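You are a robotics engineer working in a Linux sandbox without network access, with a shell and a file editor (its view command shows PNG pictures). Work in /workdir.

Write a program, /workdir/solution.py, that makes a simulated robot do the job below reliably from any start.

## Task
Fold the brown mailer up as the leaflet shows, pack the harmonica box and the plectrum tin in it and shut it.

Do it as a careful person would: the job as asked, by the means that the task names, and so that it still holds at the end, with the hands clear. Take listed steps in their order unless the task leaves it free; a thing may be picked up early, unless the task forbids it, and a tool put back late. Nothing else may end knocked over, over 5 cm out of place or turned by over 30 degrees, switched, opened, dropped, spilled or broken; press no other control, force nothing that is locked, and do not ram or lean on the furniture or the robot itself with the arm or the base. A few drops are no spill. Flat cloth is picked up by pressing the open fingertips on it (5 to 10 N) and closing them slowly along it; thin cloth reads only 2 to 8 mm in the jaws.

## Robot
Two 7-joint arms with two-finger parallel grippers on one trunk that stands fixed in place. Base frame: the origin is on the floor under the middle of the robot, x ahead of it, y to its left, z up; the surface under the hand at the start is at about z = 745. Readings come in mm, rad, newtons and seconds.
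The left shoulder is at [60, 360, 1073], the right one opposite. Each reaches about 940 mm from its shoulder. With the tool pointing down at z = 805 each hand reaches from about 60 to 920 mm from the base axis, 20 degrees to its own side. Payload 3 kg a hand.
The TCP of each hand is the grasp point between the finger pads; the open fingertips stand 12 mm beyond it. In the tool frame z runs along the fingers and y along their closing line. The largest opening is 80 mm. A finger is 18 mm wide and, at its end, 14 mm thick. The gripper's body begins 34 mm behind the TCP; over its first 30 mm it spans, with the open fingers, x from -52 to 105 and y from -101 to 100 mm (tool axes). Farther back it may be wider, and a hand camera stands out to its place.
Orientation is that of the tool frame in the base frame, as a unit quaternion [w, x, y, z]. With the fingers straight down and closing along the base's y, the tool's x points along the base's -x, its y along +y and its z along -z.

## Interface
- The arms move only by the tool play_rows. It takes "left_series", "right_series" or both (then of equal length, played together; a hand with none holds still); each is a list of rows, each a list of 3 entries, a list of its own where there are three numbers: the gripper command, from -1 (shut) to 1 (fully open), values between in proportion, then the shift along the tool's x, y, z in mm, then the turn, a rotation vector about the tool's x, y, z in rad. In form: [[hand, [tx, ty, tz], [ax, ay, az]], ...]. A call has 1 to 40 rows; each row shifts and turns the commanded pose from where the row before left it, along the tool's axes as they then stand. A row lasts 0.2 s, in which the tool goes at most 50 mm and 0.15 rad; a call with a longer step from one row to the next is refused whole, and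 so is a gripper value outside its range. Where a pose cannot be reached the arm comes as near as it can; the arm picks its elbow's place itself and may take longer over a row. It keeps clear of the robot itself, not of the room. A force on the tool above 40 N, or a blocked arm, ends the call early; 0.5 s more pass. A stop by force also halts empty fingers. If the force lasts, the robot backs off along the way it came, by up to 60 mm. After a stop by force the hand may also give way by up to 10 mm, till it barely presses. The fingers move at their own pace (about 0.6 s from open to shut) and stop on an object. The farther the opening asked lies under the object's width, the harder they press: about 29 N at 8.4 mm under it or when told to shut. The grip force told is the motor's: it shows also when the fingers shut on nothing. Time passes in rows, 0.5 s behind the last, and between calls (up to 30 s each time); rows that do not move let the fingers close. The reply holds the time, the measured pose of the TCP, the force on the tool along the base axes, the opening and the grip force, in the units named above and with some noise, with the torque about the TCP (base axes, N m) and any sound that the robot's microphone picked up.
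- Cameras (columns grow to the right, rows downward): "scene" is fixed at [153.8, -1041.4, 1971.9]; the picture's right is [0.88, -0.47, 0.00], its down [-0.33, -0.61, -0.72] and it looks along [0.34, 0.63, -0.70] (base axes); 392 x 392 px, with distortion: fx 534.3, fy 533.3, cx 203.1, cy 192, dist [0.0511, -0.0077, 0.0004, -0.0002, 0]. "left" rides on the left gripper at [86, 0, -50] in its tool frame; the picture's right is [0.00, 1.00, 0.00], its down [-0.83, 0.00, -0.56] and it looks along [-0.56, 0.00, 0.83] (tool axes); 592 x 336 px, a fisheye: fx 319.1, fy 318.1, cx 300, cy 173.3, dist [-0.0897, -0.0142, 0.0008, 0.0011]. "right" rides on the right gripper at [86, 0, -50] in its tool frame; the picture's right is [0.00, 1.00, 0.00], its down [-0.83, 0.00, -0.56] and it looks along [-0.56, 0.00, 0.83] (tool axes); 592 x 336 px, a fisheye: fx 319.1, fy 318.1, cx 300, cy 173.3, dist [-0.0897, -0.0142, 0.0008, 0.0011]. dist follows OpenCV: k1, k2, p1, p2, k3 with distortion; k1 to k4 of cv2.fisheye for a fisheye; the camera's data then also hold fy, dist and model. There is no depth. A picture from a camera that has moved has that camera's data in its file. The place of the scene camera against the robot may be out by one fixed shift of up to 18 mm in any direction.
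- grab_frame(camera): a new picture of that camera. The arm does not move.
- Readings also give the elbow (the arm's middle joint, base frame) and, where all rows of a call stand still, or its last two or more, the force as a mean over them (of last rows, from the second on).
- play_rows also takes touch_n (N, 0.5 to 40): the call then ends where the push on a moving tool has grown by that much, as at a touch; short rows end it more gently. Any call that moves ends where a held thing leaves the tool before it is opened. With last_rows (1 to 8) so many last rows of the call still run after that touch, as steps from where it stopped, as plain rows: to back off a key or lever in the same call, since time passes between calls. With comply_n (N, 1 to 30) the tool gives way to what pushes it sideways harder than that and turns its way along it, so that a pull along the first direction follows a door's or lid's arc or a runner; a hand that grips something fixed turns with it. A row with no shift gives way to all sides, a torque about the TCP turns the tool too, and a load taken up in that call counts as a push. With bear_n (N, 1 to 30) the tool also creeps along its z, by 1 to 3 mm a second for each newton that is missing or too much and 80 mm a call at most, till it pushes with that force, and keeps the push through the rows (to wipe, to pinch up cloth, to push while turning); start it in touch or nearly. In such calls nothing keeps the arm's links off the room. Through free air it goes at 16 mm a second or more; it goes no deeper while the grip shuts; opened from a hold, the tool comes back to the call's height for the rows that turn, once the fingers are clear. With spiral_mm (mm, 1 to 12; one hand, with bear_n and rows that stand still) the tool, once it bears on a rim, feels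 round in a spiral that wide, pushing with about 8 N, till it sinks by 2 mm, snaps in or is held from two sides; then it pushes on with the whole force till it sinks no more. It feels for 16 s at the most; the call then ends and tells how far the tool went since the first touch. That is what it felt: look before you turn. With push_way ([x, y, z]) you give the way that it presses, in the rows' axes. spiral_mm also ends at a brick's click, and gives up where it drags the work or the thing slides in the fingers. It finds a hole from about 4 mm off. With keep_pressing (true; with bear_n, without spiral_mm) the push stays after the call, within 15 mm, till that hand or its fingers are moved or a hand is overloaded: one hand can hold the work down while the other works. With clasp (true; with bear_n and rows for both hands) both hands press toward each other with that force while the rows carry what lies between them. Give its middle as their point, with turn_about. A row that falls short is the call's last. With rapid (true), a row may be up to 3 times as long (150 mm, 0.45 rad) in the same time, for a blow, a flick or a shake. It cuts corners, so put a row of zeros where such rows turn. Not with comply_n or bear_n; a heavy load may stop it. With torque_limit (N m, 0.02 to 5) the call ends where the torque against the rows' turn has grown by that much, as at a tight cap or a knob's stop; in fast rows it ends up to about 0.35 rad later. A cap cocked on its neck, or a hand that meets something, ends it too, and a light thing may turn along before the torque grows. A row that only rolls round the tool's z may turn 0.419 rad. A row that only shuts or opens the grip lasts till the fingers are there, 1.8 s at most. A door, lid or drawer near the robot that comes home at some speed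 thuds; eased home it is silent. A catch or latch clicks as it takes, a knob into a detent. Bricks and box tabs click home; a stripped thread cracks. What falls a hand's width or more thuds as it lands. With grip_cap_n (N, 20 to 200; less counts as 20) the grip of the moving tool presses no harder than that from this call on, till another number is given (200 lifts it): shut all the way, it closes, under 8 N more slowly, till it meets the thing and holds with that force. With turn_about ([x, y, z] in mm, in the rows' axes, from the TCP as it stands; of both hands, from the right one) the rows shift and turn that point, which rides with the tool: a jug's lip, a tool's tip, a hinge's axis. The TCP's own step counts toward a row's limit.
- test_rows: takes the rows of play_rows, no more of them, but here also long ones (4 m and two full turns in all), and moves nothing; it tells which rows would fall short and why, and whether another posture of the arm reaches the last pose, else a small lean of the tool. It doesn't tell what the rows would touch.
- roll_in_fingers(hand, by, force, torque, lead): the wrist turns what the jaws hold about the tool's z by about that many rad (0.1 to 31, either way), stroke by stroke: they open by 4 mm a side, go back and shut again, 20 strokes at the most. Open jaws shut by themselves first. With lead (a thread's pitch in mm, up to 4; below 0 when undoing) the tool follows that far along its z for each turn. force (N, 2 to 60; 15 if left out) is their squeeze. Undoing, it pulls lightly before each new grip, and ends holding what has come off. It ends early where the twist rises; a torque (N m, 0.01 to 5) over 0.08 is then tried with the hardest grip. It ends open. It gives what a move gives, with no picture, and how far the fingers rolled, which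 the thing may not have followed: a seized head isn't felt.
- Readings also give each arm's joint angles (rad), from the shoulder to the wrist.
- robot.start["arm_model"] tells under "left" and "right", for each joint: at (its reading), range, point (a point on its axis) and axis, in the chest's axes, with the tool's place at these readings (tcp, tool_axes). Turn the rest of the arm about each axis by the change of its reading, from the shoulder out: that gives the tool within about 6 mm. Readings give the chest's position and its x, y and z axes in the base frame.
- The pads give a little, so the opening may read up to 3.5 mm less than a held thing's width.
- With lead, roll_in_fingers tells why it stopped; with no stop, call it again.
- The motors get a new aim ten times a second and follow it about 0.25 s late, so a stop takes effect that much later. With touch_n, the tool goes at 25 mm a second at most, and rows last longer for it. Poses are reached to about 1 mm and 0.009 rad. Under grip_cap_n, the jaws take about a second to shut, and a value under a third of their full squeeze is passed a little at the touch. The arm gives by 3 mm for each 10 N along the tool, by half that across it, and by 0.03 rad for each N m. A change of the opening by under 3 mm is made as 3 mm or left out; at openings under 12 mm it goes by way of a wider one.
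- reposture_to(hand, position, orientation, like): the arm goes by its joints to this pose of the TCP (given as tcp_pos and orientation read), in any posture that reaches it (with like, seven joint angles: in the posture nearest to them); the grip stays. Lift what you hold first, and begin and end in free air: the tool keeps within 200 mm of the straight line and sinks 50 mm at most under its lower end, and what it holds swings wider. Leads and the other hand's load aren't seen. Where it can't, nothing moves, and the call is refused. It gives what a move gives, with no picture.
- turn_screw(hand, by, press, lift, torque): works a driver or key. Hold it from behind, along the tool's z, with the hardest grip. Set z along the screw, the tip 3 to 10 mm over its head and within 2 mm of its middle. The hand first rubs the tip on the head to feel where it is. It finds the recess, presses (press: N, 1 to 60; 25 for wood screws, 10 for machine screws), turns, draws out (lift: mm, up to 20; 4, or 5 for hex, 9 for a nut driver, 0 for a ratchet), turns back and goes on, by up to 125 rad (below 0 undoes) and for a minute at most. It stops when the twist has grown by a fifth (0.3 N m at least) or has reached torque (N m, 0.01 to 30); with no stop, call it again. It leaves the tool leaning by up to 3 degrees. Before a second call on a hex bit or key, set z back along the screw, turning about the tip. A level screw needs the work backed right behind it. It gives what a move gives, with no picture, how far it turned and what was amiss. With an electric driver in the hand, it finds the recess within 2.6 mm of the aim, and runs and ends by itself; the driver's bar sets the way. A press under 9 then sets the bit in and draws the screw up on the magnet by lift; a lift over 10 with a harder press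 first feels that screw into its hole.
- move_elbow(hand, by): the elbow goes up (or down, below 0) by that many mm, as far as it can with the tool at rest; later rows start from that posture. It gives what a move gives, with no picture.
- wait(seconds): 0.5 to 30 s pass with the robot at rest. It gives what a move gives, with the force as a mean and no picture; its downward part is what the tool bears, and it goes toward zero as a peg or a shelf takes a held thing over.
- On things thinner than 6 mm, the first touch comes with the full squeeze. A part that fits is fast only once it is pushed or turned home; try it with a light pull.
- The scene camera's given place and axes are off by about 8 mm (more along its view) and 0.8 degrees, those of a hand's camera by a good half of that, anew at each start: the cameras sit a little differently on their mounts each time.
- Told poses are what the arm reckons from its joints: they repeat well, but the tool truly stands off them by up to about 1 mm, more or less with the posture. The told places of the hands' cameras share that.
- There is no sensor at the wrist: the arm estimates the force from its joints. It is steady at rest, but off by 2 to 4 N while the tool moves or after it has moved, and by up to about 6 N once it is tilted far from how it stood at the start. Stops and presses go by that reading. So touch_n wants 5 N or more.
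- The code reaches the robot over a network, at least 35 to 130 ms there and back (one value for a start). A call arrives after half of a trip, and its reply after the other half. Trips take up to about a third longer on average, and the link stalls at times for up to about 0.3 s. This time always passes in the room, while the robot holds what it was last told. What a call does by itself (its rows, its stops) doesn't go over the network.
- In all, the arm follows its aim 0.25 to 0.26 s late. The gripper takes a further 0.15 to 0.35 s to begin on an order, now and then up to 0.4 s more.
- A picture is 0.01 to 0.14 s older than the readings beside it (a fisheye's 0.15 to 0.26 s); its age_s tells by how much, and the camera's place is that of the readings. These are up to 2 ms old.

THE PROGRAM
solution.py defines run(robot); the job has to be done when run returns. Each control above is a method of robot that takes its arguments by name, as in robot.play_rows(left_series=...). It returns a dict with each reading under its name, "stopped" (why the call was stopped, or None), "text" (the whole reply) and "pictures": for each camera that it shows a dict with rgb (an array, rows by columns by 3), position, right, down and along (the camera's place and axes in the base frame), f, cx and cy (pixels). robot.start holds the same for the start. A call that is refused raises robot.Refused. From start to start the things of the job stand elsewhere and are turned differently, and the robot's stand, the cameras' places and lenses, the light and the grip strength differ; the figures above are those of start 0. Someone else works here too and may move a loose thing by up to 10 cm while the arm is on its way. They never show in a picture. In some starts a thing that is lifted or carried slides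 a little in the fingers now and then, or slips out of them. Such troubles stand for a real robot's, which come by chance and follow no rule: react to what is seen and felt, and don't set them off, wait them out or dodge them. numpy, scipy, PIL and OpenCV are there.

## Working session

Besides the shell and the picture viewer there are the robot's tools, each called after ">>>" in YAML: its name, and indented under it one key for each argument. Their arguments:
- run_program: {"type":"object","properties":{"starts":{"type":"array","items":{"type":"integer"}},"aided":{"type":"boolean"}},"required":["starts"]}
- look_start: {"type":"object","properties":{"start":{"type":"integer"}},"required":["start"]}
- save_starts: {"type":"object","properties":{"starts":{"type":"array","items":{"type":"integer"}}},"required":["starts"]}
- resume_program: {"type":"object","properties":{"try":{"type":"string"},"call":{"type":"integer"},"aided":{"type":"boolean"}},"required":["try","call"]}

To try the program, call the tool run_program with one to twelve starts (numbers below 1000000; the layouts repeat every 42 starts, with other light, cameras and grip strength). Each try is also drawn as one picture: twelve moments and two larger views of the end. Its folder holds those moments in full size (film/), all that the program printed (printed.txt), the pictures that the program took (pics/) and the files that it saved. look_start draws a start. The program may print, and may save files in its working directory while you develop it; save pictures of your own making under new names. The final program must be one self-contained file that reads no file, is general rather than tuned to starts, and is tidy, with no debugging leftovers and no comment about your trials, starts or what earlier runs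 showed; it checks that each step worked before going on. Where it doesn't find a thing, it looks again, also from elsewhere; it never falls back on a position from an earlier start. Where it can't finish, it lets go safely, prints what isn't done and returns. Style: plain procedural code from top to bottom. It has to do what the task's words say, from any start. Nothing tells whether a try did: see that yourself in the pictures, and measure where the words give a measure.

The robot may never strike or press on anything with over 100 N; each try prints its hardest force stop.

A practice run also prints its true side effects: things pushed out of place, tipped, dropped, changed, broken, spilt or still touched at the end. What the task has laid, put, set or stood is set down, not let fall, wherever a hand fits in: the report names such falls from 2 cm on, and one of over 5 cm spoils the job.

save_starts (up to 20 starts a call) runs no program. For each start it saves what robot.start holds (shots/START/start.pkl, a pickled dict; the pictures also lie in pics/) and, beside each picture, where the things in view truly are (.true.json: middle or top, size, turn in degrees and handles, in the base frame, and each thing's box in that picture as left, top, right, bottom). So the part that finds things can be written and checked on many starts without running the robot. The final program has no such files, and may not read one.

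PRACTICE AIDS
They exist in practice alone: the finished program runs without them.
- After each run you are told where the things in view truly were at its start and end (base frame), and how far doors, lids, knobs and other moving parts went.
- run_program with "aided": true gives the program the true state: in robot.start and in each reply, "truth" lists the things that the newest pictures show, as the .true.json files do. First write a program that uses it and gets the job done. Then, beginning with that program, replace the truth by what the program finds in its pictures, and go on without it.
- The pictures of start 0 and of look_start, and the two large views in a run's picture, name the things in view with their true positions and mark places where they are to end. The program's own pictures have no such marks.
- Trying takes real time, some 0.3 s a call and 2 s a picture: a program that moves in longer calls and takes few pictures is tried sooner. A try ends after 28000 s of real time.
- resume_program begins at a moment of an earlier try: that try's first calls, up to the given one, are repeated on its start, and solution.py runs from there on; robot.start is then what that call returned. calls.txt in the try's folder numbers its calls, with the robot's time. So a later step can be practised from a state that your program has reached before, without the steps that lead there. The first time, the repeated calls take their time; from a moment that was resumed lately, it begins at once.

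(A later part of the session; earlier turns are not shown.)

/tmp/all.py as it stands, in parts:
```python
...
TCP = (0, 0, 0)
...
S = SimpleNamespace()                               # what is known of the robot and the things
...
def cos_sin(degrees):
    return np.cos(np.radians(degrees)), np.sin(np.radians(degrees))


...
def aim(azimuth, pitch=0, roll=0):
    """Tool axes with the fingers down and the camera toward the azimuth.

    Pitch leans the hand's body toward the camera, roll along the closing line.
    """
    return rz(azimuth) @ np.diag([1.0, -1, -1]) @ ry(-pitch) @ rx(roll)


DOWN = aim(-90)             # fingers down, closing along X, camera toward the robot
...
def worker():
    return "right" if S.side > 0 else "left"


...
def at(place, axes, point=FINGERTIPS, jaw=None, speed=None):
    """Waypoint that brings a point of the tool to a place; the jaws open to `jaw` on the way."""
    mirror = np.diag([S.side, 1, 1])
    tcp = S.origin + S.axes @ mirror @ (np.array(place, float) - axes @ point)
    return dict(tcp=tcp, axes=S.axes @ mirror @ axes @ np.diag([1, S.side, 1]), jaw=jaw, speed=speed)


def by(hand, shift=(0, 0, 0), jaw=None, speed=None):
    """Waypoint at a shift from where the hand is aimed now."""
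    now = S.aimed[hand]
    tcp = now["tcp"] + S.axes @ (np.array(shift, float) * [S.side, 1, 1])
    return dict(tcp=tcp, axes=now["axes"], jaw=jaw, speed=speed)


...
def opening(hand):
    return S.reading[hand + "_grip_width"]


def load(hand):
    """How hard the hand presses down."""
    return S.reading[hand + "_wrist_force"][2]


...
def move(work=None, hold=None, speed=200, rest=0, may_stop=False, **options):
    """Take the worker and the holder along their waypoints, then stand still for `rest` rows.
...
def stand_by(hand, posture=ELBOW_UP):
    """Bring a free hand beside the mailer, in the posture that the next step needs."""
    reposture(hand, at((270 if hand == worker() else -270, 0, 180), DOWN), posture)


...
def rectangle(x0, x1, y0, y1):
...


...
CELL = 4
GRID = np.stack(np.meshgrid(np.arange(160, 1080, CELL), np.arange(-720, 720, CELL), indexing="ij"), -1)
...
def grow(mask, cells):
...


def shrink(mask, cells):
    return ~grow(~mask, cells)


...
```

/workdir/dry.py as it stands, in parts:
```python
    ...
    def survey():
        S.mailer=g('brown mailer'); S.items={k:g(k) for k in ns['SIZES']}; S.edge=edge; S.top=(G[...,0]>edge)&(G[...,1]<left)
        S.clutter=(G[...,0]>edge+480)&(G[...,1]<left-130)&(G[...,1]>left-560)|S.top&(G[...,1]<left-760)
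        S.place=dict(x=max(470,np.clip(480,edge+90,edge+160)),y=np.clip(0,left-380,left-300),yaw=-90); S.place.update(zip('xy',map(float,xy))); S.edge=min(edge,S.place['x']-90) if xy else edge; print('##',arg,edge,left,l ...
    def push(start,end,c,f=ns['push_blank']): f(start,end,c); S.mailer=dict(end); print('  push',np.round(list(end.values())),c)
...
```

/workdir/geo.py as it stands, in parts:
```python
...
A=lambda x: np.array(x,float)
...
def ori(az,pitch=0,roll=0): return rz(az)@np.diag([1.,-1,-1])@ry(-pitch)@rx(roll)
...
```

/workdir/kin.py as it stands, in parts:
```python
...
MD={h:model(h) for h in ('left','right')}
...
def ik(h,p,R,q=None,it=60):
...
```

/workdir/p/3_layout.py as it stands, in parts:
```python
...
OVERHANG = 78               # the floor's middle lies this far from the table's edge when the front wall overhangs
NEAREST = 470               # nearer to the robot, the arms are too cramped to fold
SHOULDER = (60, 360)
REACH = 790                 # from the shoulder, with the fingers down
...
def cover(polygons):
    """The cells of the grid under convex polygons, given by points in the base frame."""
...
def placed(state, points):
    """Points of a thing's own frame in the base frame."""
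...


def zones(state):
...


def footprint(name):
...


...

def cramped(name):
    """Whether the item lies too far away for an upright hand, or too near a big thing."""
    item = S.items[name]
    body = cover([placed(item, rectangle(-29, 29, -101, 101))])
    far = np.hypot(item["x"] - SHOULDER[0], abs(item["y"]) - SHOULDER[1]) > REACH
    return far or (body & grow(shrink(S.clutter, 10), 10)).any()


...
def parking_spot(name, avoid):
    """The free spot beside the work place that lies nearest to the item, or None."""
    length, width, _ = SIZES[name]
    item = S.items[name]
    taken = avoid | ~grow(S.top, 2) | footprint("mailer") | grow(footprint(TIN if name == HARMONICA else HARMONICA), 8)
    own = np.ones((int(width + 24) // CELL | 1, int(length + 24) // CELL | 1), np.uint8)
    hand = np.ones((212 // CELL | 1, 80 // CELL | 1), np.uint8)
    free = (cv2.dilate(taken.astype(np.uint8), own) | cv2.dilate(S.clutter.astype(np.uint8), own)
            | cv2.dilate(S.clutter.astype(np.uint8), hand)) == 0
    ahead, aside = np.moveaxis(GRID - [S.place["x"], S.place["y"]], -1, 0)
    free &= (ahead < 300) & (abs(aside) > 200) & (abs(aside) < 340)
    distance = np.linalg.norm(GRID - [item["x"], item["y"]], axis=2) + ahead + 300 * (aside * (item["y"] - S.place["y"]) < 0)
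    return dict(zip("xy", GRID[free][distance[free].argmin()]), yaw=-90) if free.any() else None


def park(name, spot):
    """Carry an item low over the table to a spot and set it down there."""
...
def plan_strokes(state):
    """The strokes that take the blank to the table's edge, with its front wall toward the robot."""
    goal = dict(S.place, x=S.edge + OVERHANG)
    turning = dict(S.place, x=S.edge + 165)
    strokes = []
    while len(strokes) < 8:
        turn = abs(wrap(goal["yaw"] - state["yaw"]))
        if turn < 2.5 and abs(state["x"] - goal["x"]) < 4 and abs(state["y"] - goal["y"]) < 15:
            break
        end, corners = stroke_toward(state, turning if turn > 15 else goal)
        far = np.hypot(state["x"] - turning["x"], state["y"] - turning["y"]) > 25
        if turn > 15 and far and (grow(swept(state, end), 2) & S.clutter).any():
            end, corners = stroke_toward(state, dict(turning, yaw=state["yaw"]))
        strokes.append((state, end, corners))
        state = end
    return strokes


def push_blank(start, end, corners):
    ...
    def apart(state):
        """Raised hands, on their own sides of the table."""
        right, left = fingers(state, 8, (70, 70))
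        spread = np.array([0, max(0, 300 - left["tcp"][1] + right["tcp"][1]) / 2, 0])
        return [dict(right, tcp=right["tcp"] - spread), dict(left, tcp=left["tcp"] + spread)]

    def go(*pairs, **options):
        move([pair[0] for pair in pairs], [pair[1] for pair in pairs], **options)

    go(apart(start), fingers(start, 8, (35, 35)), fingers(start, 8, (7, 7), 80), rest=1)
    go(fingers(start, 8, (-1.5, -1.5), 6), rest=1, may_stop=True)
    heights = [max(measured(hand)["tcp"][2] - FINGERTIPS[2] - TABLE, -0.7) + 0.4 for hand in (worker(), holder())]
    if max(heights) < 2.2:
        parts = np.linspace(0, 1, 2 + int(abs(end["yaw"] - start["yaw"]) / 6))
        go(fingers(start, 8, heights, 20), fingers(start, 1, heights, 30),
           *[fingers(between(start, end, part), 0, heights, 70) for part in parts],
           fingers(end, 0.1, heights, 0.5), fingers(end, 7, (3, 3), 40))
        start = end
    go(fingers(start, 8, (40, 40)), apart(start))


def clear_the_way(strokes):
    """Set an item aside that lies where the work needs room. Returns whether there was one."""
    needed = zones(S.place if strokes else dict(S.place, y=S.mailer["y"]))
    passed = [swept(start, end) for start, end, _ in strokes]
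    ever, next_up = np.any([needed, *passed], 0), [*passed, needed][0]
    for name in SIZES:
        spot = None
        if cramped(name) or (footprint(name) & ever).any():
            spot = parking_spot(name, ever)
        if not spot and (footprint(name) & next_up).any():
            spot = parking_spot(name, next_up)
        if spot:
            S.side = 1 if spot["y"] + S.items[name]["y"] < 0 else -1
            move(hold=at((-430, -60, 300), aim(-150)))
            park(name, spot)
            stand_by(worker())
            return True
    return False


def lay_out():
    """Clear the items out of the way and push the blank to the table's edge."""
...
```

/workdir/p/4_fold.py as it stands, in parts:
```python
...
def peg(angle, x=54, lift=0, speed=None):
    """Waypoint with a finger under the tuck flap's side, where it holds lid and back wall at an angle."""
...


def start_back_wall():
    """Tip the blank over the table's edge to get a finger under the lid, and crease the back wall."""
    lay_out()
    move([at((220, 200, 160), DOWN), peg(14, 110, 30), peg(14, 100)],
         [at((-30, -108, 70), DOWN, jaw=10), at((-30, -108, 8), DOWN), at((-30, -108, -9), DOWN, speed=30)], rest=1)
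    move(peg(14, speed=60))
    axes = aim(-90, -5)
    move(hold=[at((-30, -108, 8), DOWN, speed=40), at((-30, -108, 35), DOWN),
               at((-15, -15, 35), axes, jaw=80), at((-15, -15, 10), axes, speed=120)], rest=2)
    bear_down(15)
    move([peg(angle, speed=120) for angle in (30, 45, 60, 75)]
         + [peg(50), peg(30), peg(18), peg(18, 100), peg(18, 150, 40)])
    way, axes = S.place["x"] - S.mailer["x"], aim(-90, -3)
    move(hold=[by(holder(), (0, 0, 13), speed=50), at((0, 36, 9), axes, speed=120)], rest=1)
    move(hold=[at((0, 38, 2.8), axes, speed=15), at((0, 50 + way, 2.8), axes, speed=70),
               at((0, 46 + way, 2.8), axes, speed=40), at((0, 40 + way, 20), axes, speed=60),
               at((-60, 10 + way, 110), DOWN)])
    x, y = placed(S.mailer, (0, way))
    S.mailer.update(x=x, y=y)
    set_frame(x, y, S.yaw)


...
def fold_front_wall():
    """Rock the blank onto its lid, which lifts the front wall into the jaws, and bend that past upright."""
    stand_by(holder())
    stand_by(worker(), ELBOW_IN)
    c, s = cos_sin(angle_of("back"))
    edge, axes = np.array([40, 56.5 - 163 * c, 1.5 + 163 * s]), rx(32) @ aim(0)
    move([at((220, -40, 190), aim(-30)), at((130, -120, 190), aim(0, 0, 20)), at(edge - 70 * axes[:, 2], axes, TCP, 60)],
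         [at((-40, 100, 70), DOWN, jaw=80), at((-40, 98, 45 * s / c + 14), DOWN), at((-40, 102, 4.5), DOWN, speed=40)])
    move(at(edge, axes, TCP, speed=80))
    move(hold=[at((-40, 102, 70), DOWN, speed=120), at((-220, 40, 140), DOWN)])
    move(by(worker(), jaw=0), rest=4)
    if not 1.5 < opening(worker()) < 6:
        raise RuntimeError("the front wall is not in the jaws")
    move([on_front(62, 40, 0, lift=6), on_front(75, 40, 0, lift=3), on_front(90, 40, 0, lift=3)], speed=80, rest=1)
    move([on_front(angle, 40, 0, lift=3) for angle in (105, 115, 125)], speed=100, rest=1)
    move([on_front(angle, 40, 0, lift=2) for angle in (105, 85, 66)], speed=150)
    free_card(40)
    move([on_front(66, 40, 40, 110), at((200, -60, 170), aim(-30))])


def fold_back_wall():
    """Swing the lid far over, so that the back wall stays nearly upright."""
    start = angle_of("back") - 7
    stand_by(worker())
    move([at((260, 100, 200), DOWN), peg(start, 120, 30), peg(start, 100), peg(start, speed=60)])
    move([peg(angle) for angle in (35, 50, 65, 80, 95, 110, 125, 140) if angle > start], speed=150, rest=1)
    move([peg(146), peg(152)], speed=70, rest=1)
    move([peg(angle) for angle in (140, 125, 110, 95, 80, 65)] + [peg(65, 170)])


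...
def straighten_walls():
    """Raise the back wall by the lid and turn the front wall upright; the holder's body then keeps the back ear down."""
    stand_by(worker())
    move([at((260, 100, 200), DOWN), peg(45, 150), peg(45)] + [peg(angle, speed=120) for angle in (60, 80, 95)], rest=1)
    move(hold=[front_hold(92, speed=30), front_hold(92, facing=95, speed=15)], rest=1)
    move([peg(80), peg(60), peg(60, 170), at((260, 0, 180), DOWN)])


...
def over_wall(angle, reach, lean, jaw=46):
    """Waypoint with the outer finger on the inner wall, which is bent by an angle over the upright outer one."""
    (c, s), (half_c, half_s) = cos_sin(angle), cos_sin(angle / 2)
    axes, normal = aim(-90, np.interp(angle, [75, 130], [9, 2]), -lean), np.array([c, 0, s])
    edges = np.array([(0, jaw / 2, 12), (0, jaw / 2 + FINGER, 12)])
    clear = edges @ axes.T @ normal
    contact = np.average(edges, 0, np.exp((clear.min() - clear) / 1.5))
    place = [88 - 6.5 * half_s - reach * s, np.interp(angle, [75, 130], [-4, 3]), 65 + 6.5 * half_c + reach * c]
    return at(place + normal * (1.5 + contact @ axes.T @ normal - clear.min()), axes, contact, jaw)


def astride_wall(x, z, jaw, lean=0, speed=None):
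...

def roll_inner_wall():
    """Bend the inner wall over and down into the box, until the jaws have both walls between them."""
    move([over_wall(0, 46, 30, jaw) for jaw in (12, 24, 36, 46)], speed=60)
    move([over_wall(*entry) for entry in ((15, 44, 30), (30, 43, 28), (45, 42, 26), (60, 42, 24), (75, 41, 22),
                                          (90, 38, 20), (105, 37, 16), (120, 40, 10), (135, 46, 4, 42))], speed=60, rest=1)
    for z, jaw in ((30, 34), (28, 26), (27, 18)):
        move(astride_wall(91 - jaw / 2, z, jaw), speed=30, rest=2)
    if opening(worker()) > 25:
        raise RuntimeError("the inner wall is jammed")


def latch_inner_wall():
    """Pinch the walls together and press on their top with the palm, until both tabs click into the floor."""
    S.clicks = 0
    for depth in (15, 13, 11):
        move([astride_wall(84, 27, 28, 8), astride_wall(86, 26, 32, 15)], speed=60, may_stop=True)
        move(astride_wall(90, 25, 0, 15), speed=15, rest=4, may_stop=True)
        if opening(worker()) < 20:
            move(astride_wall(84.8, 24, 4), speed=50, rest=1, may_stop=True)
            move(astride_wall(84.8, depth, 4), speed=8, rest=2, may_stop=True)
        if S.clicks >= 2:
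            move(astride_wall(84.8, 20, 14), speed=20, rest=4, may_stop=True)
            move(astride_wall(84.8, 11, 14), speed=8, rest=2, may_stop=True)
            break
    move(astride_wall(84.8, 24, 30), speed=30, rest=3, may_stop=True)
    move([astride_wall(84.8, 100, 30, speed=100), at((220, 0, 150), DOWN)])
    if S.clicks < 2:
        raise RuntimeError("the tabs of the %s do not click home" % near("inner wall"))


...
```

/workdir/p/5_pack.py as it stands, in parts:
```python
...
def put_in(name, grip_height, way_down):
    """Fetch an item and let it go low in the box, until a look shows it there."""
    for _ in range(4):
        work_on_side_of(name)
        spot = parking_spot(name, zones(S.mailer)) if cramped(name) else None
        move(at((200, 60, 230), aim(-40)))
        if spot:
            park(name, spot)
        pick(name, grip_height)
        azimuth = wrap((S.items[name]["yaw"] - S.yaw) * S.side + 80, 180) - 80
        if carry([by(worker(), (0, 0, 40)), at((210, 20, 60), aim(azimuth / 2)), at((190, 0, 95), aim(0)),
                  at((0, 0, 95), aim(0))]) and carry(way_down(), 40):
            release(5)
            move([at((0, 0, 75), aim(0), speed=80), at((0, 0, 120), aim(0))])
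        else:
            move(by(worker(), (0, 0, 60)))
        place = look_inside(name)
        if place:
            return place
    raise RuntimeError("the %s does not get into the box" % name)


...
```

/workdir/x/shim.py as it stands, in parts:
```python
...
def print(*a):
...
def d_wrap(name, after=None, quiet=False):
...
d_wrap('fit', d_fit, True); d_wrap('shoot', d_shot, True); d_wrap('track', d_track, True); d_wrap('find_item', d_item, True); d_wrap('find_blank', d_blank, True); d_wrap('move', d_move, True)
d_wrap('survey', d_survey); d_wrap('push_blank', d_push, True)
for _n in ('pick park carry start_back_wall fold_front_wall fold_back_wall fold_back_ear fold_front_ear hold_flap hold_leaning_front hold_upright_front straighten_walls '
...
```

View /workdir/runs/048_start165/film/10_403s.png

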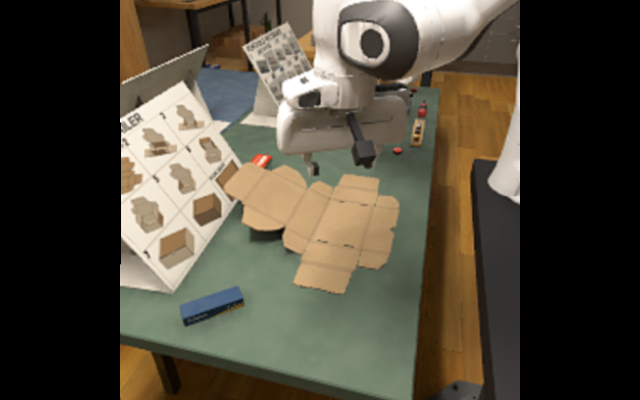

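```bash
cd /workdir && python3 - <<'E'
import re
def sub(f,a,b):
    s=open(f).read(); assert s.count(a)==1,(f,a,s.count(a)); open(f,'w').write(s.replace(a,b))
f='p/4_fold.py'
sub(f,'''    move([peg(angle) for angle in (35, 50, 65, 80, 95, 110, 125, 140) if angle > start], speed=150, rest=1)
    move([peg(146), peg(152)], speed=70, rest=1)
    move([peg(angle) for angle in (140, 125, 110, 95, 80, 65)] + [peg(65, 170)])''',
'''    move([peg(angle) for angle in (35, 50, 65, 80, 95, 110, 125, 140) if angle > start], speed=150, rest=2)
    move([peg(angle) for angle in (125, 110, 95, 80, 65, 60)] + [peg(60, 170)])''')
sub(f,'[peg(angle, speed=120) for angle in (60, 80, 95)], rest=1)','[peg(angle, speed=120) for angle in (60, 80, 92)], rest=1)')
sub(f,'facing=95, speed=15','facing=94.5, speed=15')
sub(f,'''    move(at(edge, axes, TCP, speed=80))
''','''    move(at(edge, axes, TCP, speed=80))
    move(by(worker(), jaw=18), rest=3)
''')
sub(f,'''    move(hold=[at((0, 38, 2.8), axes, speed=15), at((0, 50 + way, 2.8), axes, speed=70),
               at((0, 46 + way, 2.8), axes, speed=40), at((0, 40 + way, 20), axes, speed=60),
               at((-60, 10 + way, 110), DOWN)])
''','''    move(hold=at((0, 38, 3.4), axes, speed=15))
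    for _ in range(3):
        if move(hold=at((0, 50 + way, 3.4), axes, speed=60), may_stop=True):
            break
    move(hold=[at((0, 46 + way, 3.4), axes, speed=40), at((0, 40 + way, 20), axes, speed=60), at((-60, 10 + way, 110), DOWN)])
''')
sub(f,'''    """Waypoint with the outer finger on the inner wall, which is bent by an angle over the upright outer one."""
    (c, s), (half_c, half_s) = cos_sin(angle), cos_sin(angle / 2)
''','''    """Waypoint with the leading finger on the inner wall, which is bent by an angle over the upright outer one."""
    (c, s), (top_c, top_s) = cos_sin(angle), cos_sin(min(0.85 * angle, 90))
''')
sub(f,'place = [88 - 6.5 * half_s - reach * s, np.interp(angle, [75, 130], [-4, 3]), 65 + 6.5 * half_c + reach * c]',
      'place = [88 - 6.5 * top_s - reach * s, np.interp(angle, [75, 130], [-4, 3]), 65 + 6.5 * top_c + reach * c]')
sub(f,'''    """Bend the inner wall over and down into the box, until the jaws have both walls between them."""
''','''    """Bend the inner wall over and down into the box, until the jaws have both walls between them.

    Pressed near its root, it bends at the outer of the two creases first, which lays the wall's top flat.
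    """
''')
sub(f,'''((15, 44, 30), (30, 43, 28), (45, 42, 26), (60, 42, 24), (75, 41, 22),
                                          (90, 38, 20), (105, 37, 16), (120, 40, 10), (135, 46, 4, 42))]''',
'''((15, 41, 30), (30, 35, 28), (45, 29, 26), (60, 24, 24), (75, 21, 22),
                                          (90, 21, 20), (105, 27, 16), (120, 37, 10), (135, 46, 4, 42))]''')
a=open(f).read(); i=a.index('    S.clicks = 0\n    for depth in (15, 13, 11):'); j=a.index('    move(astride_wall(84.8, 24, 30), speed=30, rest=3, may_stop=True)')
a=a[:i]+'''    S.clicks = 0
    for pinch in (4, 9.4, 4):
        move([astride_wall(84, 27, 28, 8), astride_wall(86, 26, 32, 15)], speed=60, may_stop=True)
        move(astride_wall(90, 25, 0, 15), speed=15, rest=4, may_stop=True)
        if opening(worker()) < 20:
            move(astride_wall(84.8, 24, pinch), speed=50, rest=2, may_stop=True)
            move(astride_wall(84.8, 15, pinch), speed=8, rest=2, may_stop=True)
        move(astride_wall(84.8, 22, 15), speed=20, rest=4, may_stop=True)
        move(astride_wall(84.8, 11, 15), speed=8, rest=2, may_stop=True)
        if S.clicks >= 2:
            break
'''+a[j:]
open(f,'w').write(a)
f='p/3_layout.py'
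sub(f,'-0.7) + 0.4 for hand','-0.7) + 0.7 for hand')
sub(f,'if max(heights) < 2.2:','if max(heights) < 2.5:')
E
grep -n "def parking_spot" -A16 p/3_layout.py | head -3; for x in 450 460; do python3 dry.py 39:$x:-70 | tail -1 | cut -c1-900; done; python3 dry.py 39:470:-70 | tail -1 | cut -c1-900
```

```text
178:def parking_spot(name, avoid):
179-    """The free spot beside the work place that lies nearest to the item, or None."""
180-    length, width, _ = SIZES[name]
  434s fold_front_wall:974 rj4=0.02@12; fold_front_wall:974 errr=-27.06@12; sweep_ear:1036 rj4=0.04@4; roll_inner_wall:1135 hands=4.88@11; roll_inner_wall:1138 hands=4.20@0; latch_inner_wall:1147 hands=4.13@2; latch_inner_wall:1148 hands=4.89@0; latch_inner_wall:1150 hands=4.82@1
  452s fold_front_wall:974 rj4=0.02@12; fold_front_wall:974 errr=-9.83@12; sweep_ear:1036 rj4=0.07@4; roll_inner_wall:1135 hands=4.88@11; roll_inner_wall:1138 hands=4.20@0; latch_inner_wall:1147 hands=4.13@2; latch_inner_wall:1148 hands=4.89@0; latch_inner_wall:1150 hands=4.82@1
  452s fold_front_wall:974 rj4=0.03@12; roll_inner_wall:1135 hands=4.88@11; roll_inner_wall:1138 hands=4.20@0; latch_inner_wall:1147 hands=4.13@2; latch_inner_wall:1148 hands=4.89@0; latch_inner_wall:1150 hands=4.82@1
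```

```bash
cd /workdir && python3 - <<'E'
def sub(f,a,b):
    s=open(f).read(); assert s.count(a)==1,(f,a,s.count(a)); open(f,'w').write(s.replace(a,b))
f='p/3_layout.py'
sub(f,'NEAREST = 470 ','NEAREST = 456 ')
sub(f,'''def cramped(name):
    """Whether the item lies too far away for an upright hand, or too near a big thing."""
    item = S.items[name]
    body = cover([placed(item, rectangle(-29, 29, -101, 101))])
    far = np.hypot(item["x"] - SHOULDER[0], abs(item["y"]) - SHOULDER[1]) > REACH
    return far or (body & grow(shrink(S.clutter, 10), 10)).any()
''','''def side_of(state):
    return 1 if state["y"] < S.place["y"] else -1


def in_reach(state, side):
    return np.hypot(state["x"] - SHOULDER[0], state["y"] + side * SHOULDER[1]) < REACH


def cramped(name):
    """Whether the item lies too far away for an upright hand, or too near a big thing."""
    item = S.items[name]
    body = cover([placed(item, rectangle(-29, 29, -101, 101))])
    return not in_reach(item, side_of(item)) or (body & grow(shrink(S.clutter, 10), 10)).any()
''')
sub(f,'''def parking_spot(name, avoid):
    """The free spot beside the work place that lies nearest to the item, or None."""''','''def parking_spot(name, avoid, side):
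    """The free spot on one side of the work place that lies nearest to the item, or None."""''')
sub(f,'hand = np.ones((212 // CELL | 1','hand = np.ones((170 // CELL | 1')
sub(f,'''    free &= (ahead < 300) & (abs(aside) > 200) & (abs(aside) < 340)
    distance = np.linalg.norm(GRID - [item["x"], item["y"]], axis=2) + ahead + 300 * (aside * (item["y"] - S.place["y"]) < 0)
''','''    free &= (ahead < 300) & (-side * aside > 200) & (-side * aside < 340)
    distance = np.linalg.norm(GRID - [item["x"], item["y"]], axis=2) + ahead
''')
sub(f,'''        spot = None
        if cramped(name) or (footprint(name) & ever).any():
            spot = parking_spot(name, ever)
        if not spot and (footprint(name) & next_up).any():
            spot = parking_spot(name, next_up)
        if spot:
            S.side = 1 if spot["y"] + S.items[name]["y"] < 0 else -1
            move(hold=at((-430, -60, 300), aim(-150)))
            park(name, spot)
            stand_by(worker())
            return True
''','''        own = side_of(S.items[name])
        sides = (own, -own) if in_reach(S.items[name], -own) else (own,)
        for avoid, side in ((avoid, side) for avoid in (ever, next_up) for side in sides):
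            in_the_way = (footprint(name) & avoid).any() or avoid is ever and cramped(name)
            spot = parking_spot(name, avoid, side) if in_the_way else None
            if spot:
                S.side = side
                move(hold=at((-430, -60, 300), aim(-150)))
                park(name, spot)
                stand_by(worker())
                return True
''')
sub('p/5_pack.py','parking_spot(name, zones(S.mailer))','parking_spot(name, zones(S.mailer), S.side)')
sub('p/4_fold.py','at((130, -120, 190), aim(0, 0, 20))','at((130, -100, 170), aim(0, 0, 20))')
f='dry.py'
sub(f,'''S.clutter=(G[...,0]>edge+480)&(G[...,1]<left-130)&(G[...,1]>left-560)|S.top&(G[...,1]<left-760)''','''lf=T.get('leaflet'); lf=dict(x=lf['centre'][0],y=lf['centre'][1],yaw=lf['yaw']) if lf and 'centre' in lf else dict(x=edge+562,y=left-320,yaw=-90)
        S.clutter=ns['cover']([ns['placed'](lf,ns['rectangle'](-210,210,-97,97))])|S.top&(G[...,1]<left-765)''')
sub(f,'x=max(470,np.clip(480,edge+90,edge+160))','x=max(456,np.clip(480,edge+90,edge+170))')
E
python3 dry.py 39 | cut -c1-900; for i in $(seq 0 41); do echo $i,a; done | xargs -P 8 -n 3 python3 dry.py > /tmp/dry.txt 2>&1; grep -c park /tmp/dry.txt; grep 'Stopped\|Trouble\|err\|hands\|wrists' /tmp/dry.txt | cut -c1-250; nproc
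```

```text
## 39 280.0 325.0 [456, np.float64(0.0), -90]
  park plectrum tin {'x': np.int64(624), 'y': np.int64(-292), 'yaw': -90}
  push [358.   0. -90.] (1, 1)
The mailer is folded, packed and shut.
  435s roll_inner_wall:1142 hands=4.88@11; roll_inner_wall:1145 hands=4.20@0; latch_inner_wall:1154 hands=4.13@2; latch_inner_wall:1155 hands=4.89@0; latch_inner_wall:1157 hands=4.82@1
53
  80s go:815 lj7=0.02@16; go:815 errl=-5.88@16
  60s go:815 lj4=0.02@8; go:815 errl=-22.90@10
  104s go:815 lj4=0.04@5; go:815 rj7=0.02@15; go:815 errr=-5.42@16
2
```

```bash
cd /workdir && grep -B6 'err' /tmp/dry.txt | grep -v "^The" | cut -c1-150 | sed 's/np.int64//g; s/np.float64//g'
```

```text
  park plectrum tin {'x': (648), 'y': (-288), 'yaw': -90}
  park harmonica box {'x': (708), 'y': (292), 'yaw': -90}
  push [495.   0. -30.] (1, -1)
  push [495.   0. -80.] (1, -1)
  push [408.  -0. -90.] (1, 1)
  80s go:815 lj7=0.02@16; go:815 errl=-5.88@16
## 3,a 280 475 [456, (95), -90]
  park plectrum tin {'x': (624), 'y': (-192), 'yaw': -90}
  park harmonica box {'x': (616), 'y': (368), 'yaw': -90}
  push [445.  95. -90.] (1, -1)
  push [358.  95. -90.] (1, 1)
  60s go:815 lj4=0.02@8; go:815 errl=-22.90@10
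--
  push [495.  45. 131.] (-1, -1)
  push [495.  45. 181.] (-1, 1)
  push [495.  45. 210.] (-1, 1)
  push [495.  45. 260.] (-1, 1)
  push [408.  45. 270.] (1, 1)
  104s go:815 lj4=0.04@5; go:815 rj7=0.02@15; go:815 errr=-5.42@16
```

```bash
cd /workdir && python3 - <<'E'
import pickle,numpy as np
L=pickle.load(open('layouts.pkl','rb')); Tb=pickle.load(open('tables.pkl','rb'))
for n in range(42):
    m=L[n]['brown mailer']
    if m['centre'][0]<450: print(n,m['centre'],m['yaw'],Tb[n])
E
cat kin.py | head -40; cat > /tmp/r.py <<'E'
import sys; sys.path.insert(0,'/workdir')
from kin import *
import geo
for z in (757,830):
  for y in (-100,0,100,200,300,400):
    o=[]
    for x in range(360,150,-10):
        q,e=ik('left',A([x,y,z]),geo.ori(180),MD['left'][0].copy(),100)
        if e>1: break
    print(z,y,x+10,end=' | ')
  print()
E
python3 /tmp/r.py
```

```text
3 [449.0, 72.0, 746.0] -65.0 (280, 475)
21 [416.0, -54.0, 746.0] -99.0 (280.0, 275.0)
26 [427.0, 162.0, 746.0] -104.0 (280, 475)
39 [442.0, -113.0, 746.0] -89.0 (280.0, 325.0)
import numpy as np,pickle
from geo import *
S=pickle.load(open('/workdir/shots/30/start.pkl','rb')); M=S['arm_model']; CH=A(S['chest position'])
def model(h):
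    m=M[h]; return A(m['at']),A(m['range']),A(m['point'])+CH,A(m['axis']),A(m['tcp'])+CH,A(m['tool_axes'])
def rod(a,t):
    K=A([[0,-a[2],a[1]],[a[2],0,-a[0]],[-a[1],a[0],0]]); return np.eye(3)+np.sin(t)*K+(1-np.cos(t))*K@K
MD={h:model(h) for h in ('left','right')}
def fk(h,q):
    at,rg,P,AX,tcp,TA=MD[h]; R=np.eye(3); t=np.zeros(3); ps=[]; axs=[]
    for i in range(7):
        ps.append(R@P[i]+t); axs.append(R@AX[i]); Q=rod(AX[i]/np.linalg.norm(AX[i]),q[i]-at[i]); t=t+R@(P[i]-Q@P[i]); R=R@Q
    return R@tcp+t,R@TA.T,A(ps),A(axs)
def ik(h,p,R,q=None,it=60):
    at,rg=MD[h][:2]; q=at.copy() if q is None else q.copy(); mid=rg.mean(1); hw=(rg[:,1]-rg[:,0])/2
    for k in range(it):
        pc,Rc,ps,axs=fk(h,q); e=np.r_[(p-pc)/300,Rot.from_matrix(R@Rc.T).as_rotvec()]
        J=np.r_[np.cross(axs,pc-ps).T/300,axs.T]; Ji=J.T@np.linalg.inv(J@J.T+1e-3*np.eye(6)); x=(q-mid)/hw
        d=Ji@e+(np.eye(7)-Ji@J)@(-.1*x**7)*(k<it-8); d*=min(1,.3/np.abs(d).max()); q=np.clip(q+d,rg[:,0]+.02,rg[:,1]-.02)
    return q,np.linalg.norm(e[:3])*300+np.linalg.norm(e[3:])*100
def reach(h,hand,c=(490,0),q=None):
    p,R,g=hand; Q=rz(-90); q,e=ik(h,A([*c,745])+Q@p,Q@R,q); rg=MD[h][1]; m=np.minimum(q-rg[:,0],rg[:,1]-q)
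    return q,'err%.0f j%d:%.2f q=%s'%(e,m.argmin()+1,m.min(),np.round(q,1))
if __name__=='__main__':
    for h in MD: print(MD[h][1].tolist(), np.round(MD[h][2]).tolist()); print(fk(h,MD[h][0])[:2])
def swing(h,p,R,q):
    """walk the self-motion both ways; returns list of q"""
    out=[]; rg=MD[h][1]
    for sg in (-1,1):
        qq=q.copy(); prev=None; L=[]
        for k in range(200):
            pc,Rc,ps,axs=fk(h,qq); J=np.r_[np.cross(axs,pc-ps).T/300,axs.T]; n=np.linalg.svd(J)[2][-1]
            n=n*(np.sign(n@prev) if prev is not None else sg); prev=n; e=np.r_[(p-pc)/300,Rot.from_matrix(R@Rc.T).as_rotvec()]
            qq=qq+.04*n+np.linalg.pinv(J)@e
            if (qq<rg[:,0]).any() or (qq>rg[:,1]).any(): break
            L.append(qq.copy())
        out=L[::-1] if sg<0 else out+L
    return out
757 -100 170 | 757 0 170 | 757 100 170 | 757 200 290 | 757 300 340 | 757 400 340 | 
830 -100 170 | 830 0 170 | 830 100 210 | 830 200 320 | 830 300 360 | 830 400 370 | 
```

```bash
cd /workdir && python3 - <<'E'
def sub(f,a,b):
    s=open(f).read(); assert s.count(a)==1,(f,a,s.count(a)); open(f,'w').write(s.replace(a,b))
f='p/3_layout.py'
sub(f,'''        """Raised hands, on their own sides of the table."""''','''        """Raised hands, on their own sides of the table and not too near the shoulders."""''')
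sub(f,'''        return [dict(right, tcp=right["tcp"] - spread), dict(left, tcp=left["tcp"] + spread)]''',
'''        return [dict(point, tcp=np.maximum(point["tcp"] + shift, [390, -np.inf, 0]))
                for point, shift in ((right, -spread), (left, spread))]''')
f='x/shim.py'
sub(f,'''d_wrap('survey', d_survey)''','''_move = move
def move(work=None, hold=None, speed=200, rest=0, **k):
    if isinstance(work, list) and not hold and traceback.extract_stack()[-2].name in VERBOSE and len(work) > 5:
        return all([_move(work[i:i + 2], None, speed, 0, **k) for i in range(0, len(work), 2)])
    return _move(work, hold, speed, rest, **k)
d_wrap('survey', d_survey)''')
E
python3 dry.py 3 21 26 39:456:-70 3:456:120| grep -v park | cut -c1-700 | sed 's/roll_inner_wall:[0-9]* hands[^;]*;//g; s/latch_inner_wall:[0-9]* hands[^;]*;*//g'
```

```text
## 3 280 475 [456, np.int64(95), -90]
  push [445.  95. -90.] (1, -1)
  push [358.  95. -90.] (1, 1)
The mailer is folded, packed and shut.
  462s start_back_wall:948 lj4=0.02@6; start_back_wall:952 lj4=0.08@3; sweep_ear-:1044 lj4=0.07@4;     
## 21 280.0 275.0 [456, np.float64(-25.0), -90]
  push [358. -25. -90.] (1, 1)
The mailer is folded, packed and shut.
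  448s sweep_ear:1044 rj4=0.07@4;     
## 26 280 475 [456, np.int64(95), -90]
  push [358.  95. -90.] (1, 1)
The mailer is folded, packed and shut.
  450s start_back_wall:948 lj4=0.02@6; start_back_wall:952 lj4=0.08@3; sweep_ear-:1044 lj4=0.07@4;     
## 39:456:-70 280.0 325.0 [456.0, -70.0, -90]
  push [358. -70. -90.] (1, 1)
The mailer is folded, packed and shut.
  434s fold_front_wall:982 rj4=0.05@12; sweep_ear:1044 rj4=0.06@4;     
## 3:456:120 280 475 [456.0, 120.0, -90]
  push [430. 113. -65.] (1, 1)
  push [445. 120. -90.] (1, -1)
  push [358. 120. -90.] (1, 1)
The mailer is folded, packed and shut.
  472s go:816 lj4=0.02@12; go:816 errl=-23.81@13; start_back_wall:948 lj4=0.02@5; start_back_wall:948 errl=-36.07@7; start_back_wall:952 lj4=0.03@3;     
```

```bash
cd /workdir && python3 - <<'E'
def sub(f,a,b):
    s=open(f).read(); assert s.count(a)==1,(f,a,s.count(a)); open(f,'w').write(s.replace(a,b))
sub('p/3_layout.py','turning = dict(S.place, x=S.edge + 165)','turning = dict(S.place, x=S.edge + 165, y=np.clip(S.place["y"], -60, 60))')
f='p/4_fold.py'
sub(f,'''    lay_out()
    move([at((220, 200, 160), DOWN), peg(14, 110, 30), peg(14, 100)],
         [at((-30, -108, 70), DOWN, jaw=10), at((-30, -108, 8), DOWN), at((-30, -108, -9), DOWN, speed=30)], rest=1)''','''    lay_out()
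    x = 30 if S.mailer["y"] > 40 else -30
    move([at((220, 200, 160), DOWN), peg(14, 110, 30), peg(14, 100)],
         [at((x, -100, 70), DOWN, jaw=10), at((x, -108, 8), DOWN), at((x, -108, -9), DOWN, speed=30)], rest=1)''')
sub(f,'''[at((-30, -108, 8), DOWN, speed=40), at((-30, -108, 35), DOWN),''','''[at((x, -108, 8), DOWN, speed=40), at((x, -100, 35), DOWN),''')
E
python3 dry.py 3:456:120 26:456:120| grep -v park | cut -c1-700 | sed 's/roll_inner_wall:[0-9]* hands[^;]*;//g; s/latch_inner_wall:[0-9]* hands[^;]*;*//g'
```

```text
## 3:456:120 280 475 [456.0, 120.0, -90]
  push [445.  60. -90.] (1, -1)
  push [358. 120. -90.] (1, 1)
The mailer is folded, packed and shut.
  462s start_back_wall:949 lj4=0.07@5;     
## 26:456:120 280 475 [456.0, 120.0, -90]
  push [358. 120. -90.] (1, 1)
The mailer is folded, packed and shut.
  449s start_back_wall:949 lj4=0.07@5;     
```

```bash
cd /workdir && ./mk truth verbose=roll_inner_wall,latch_inner_wall
```

```text
(no output)
```

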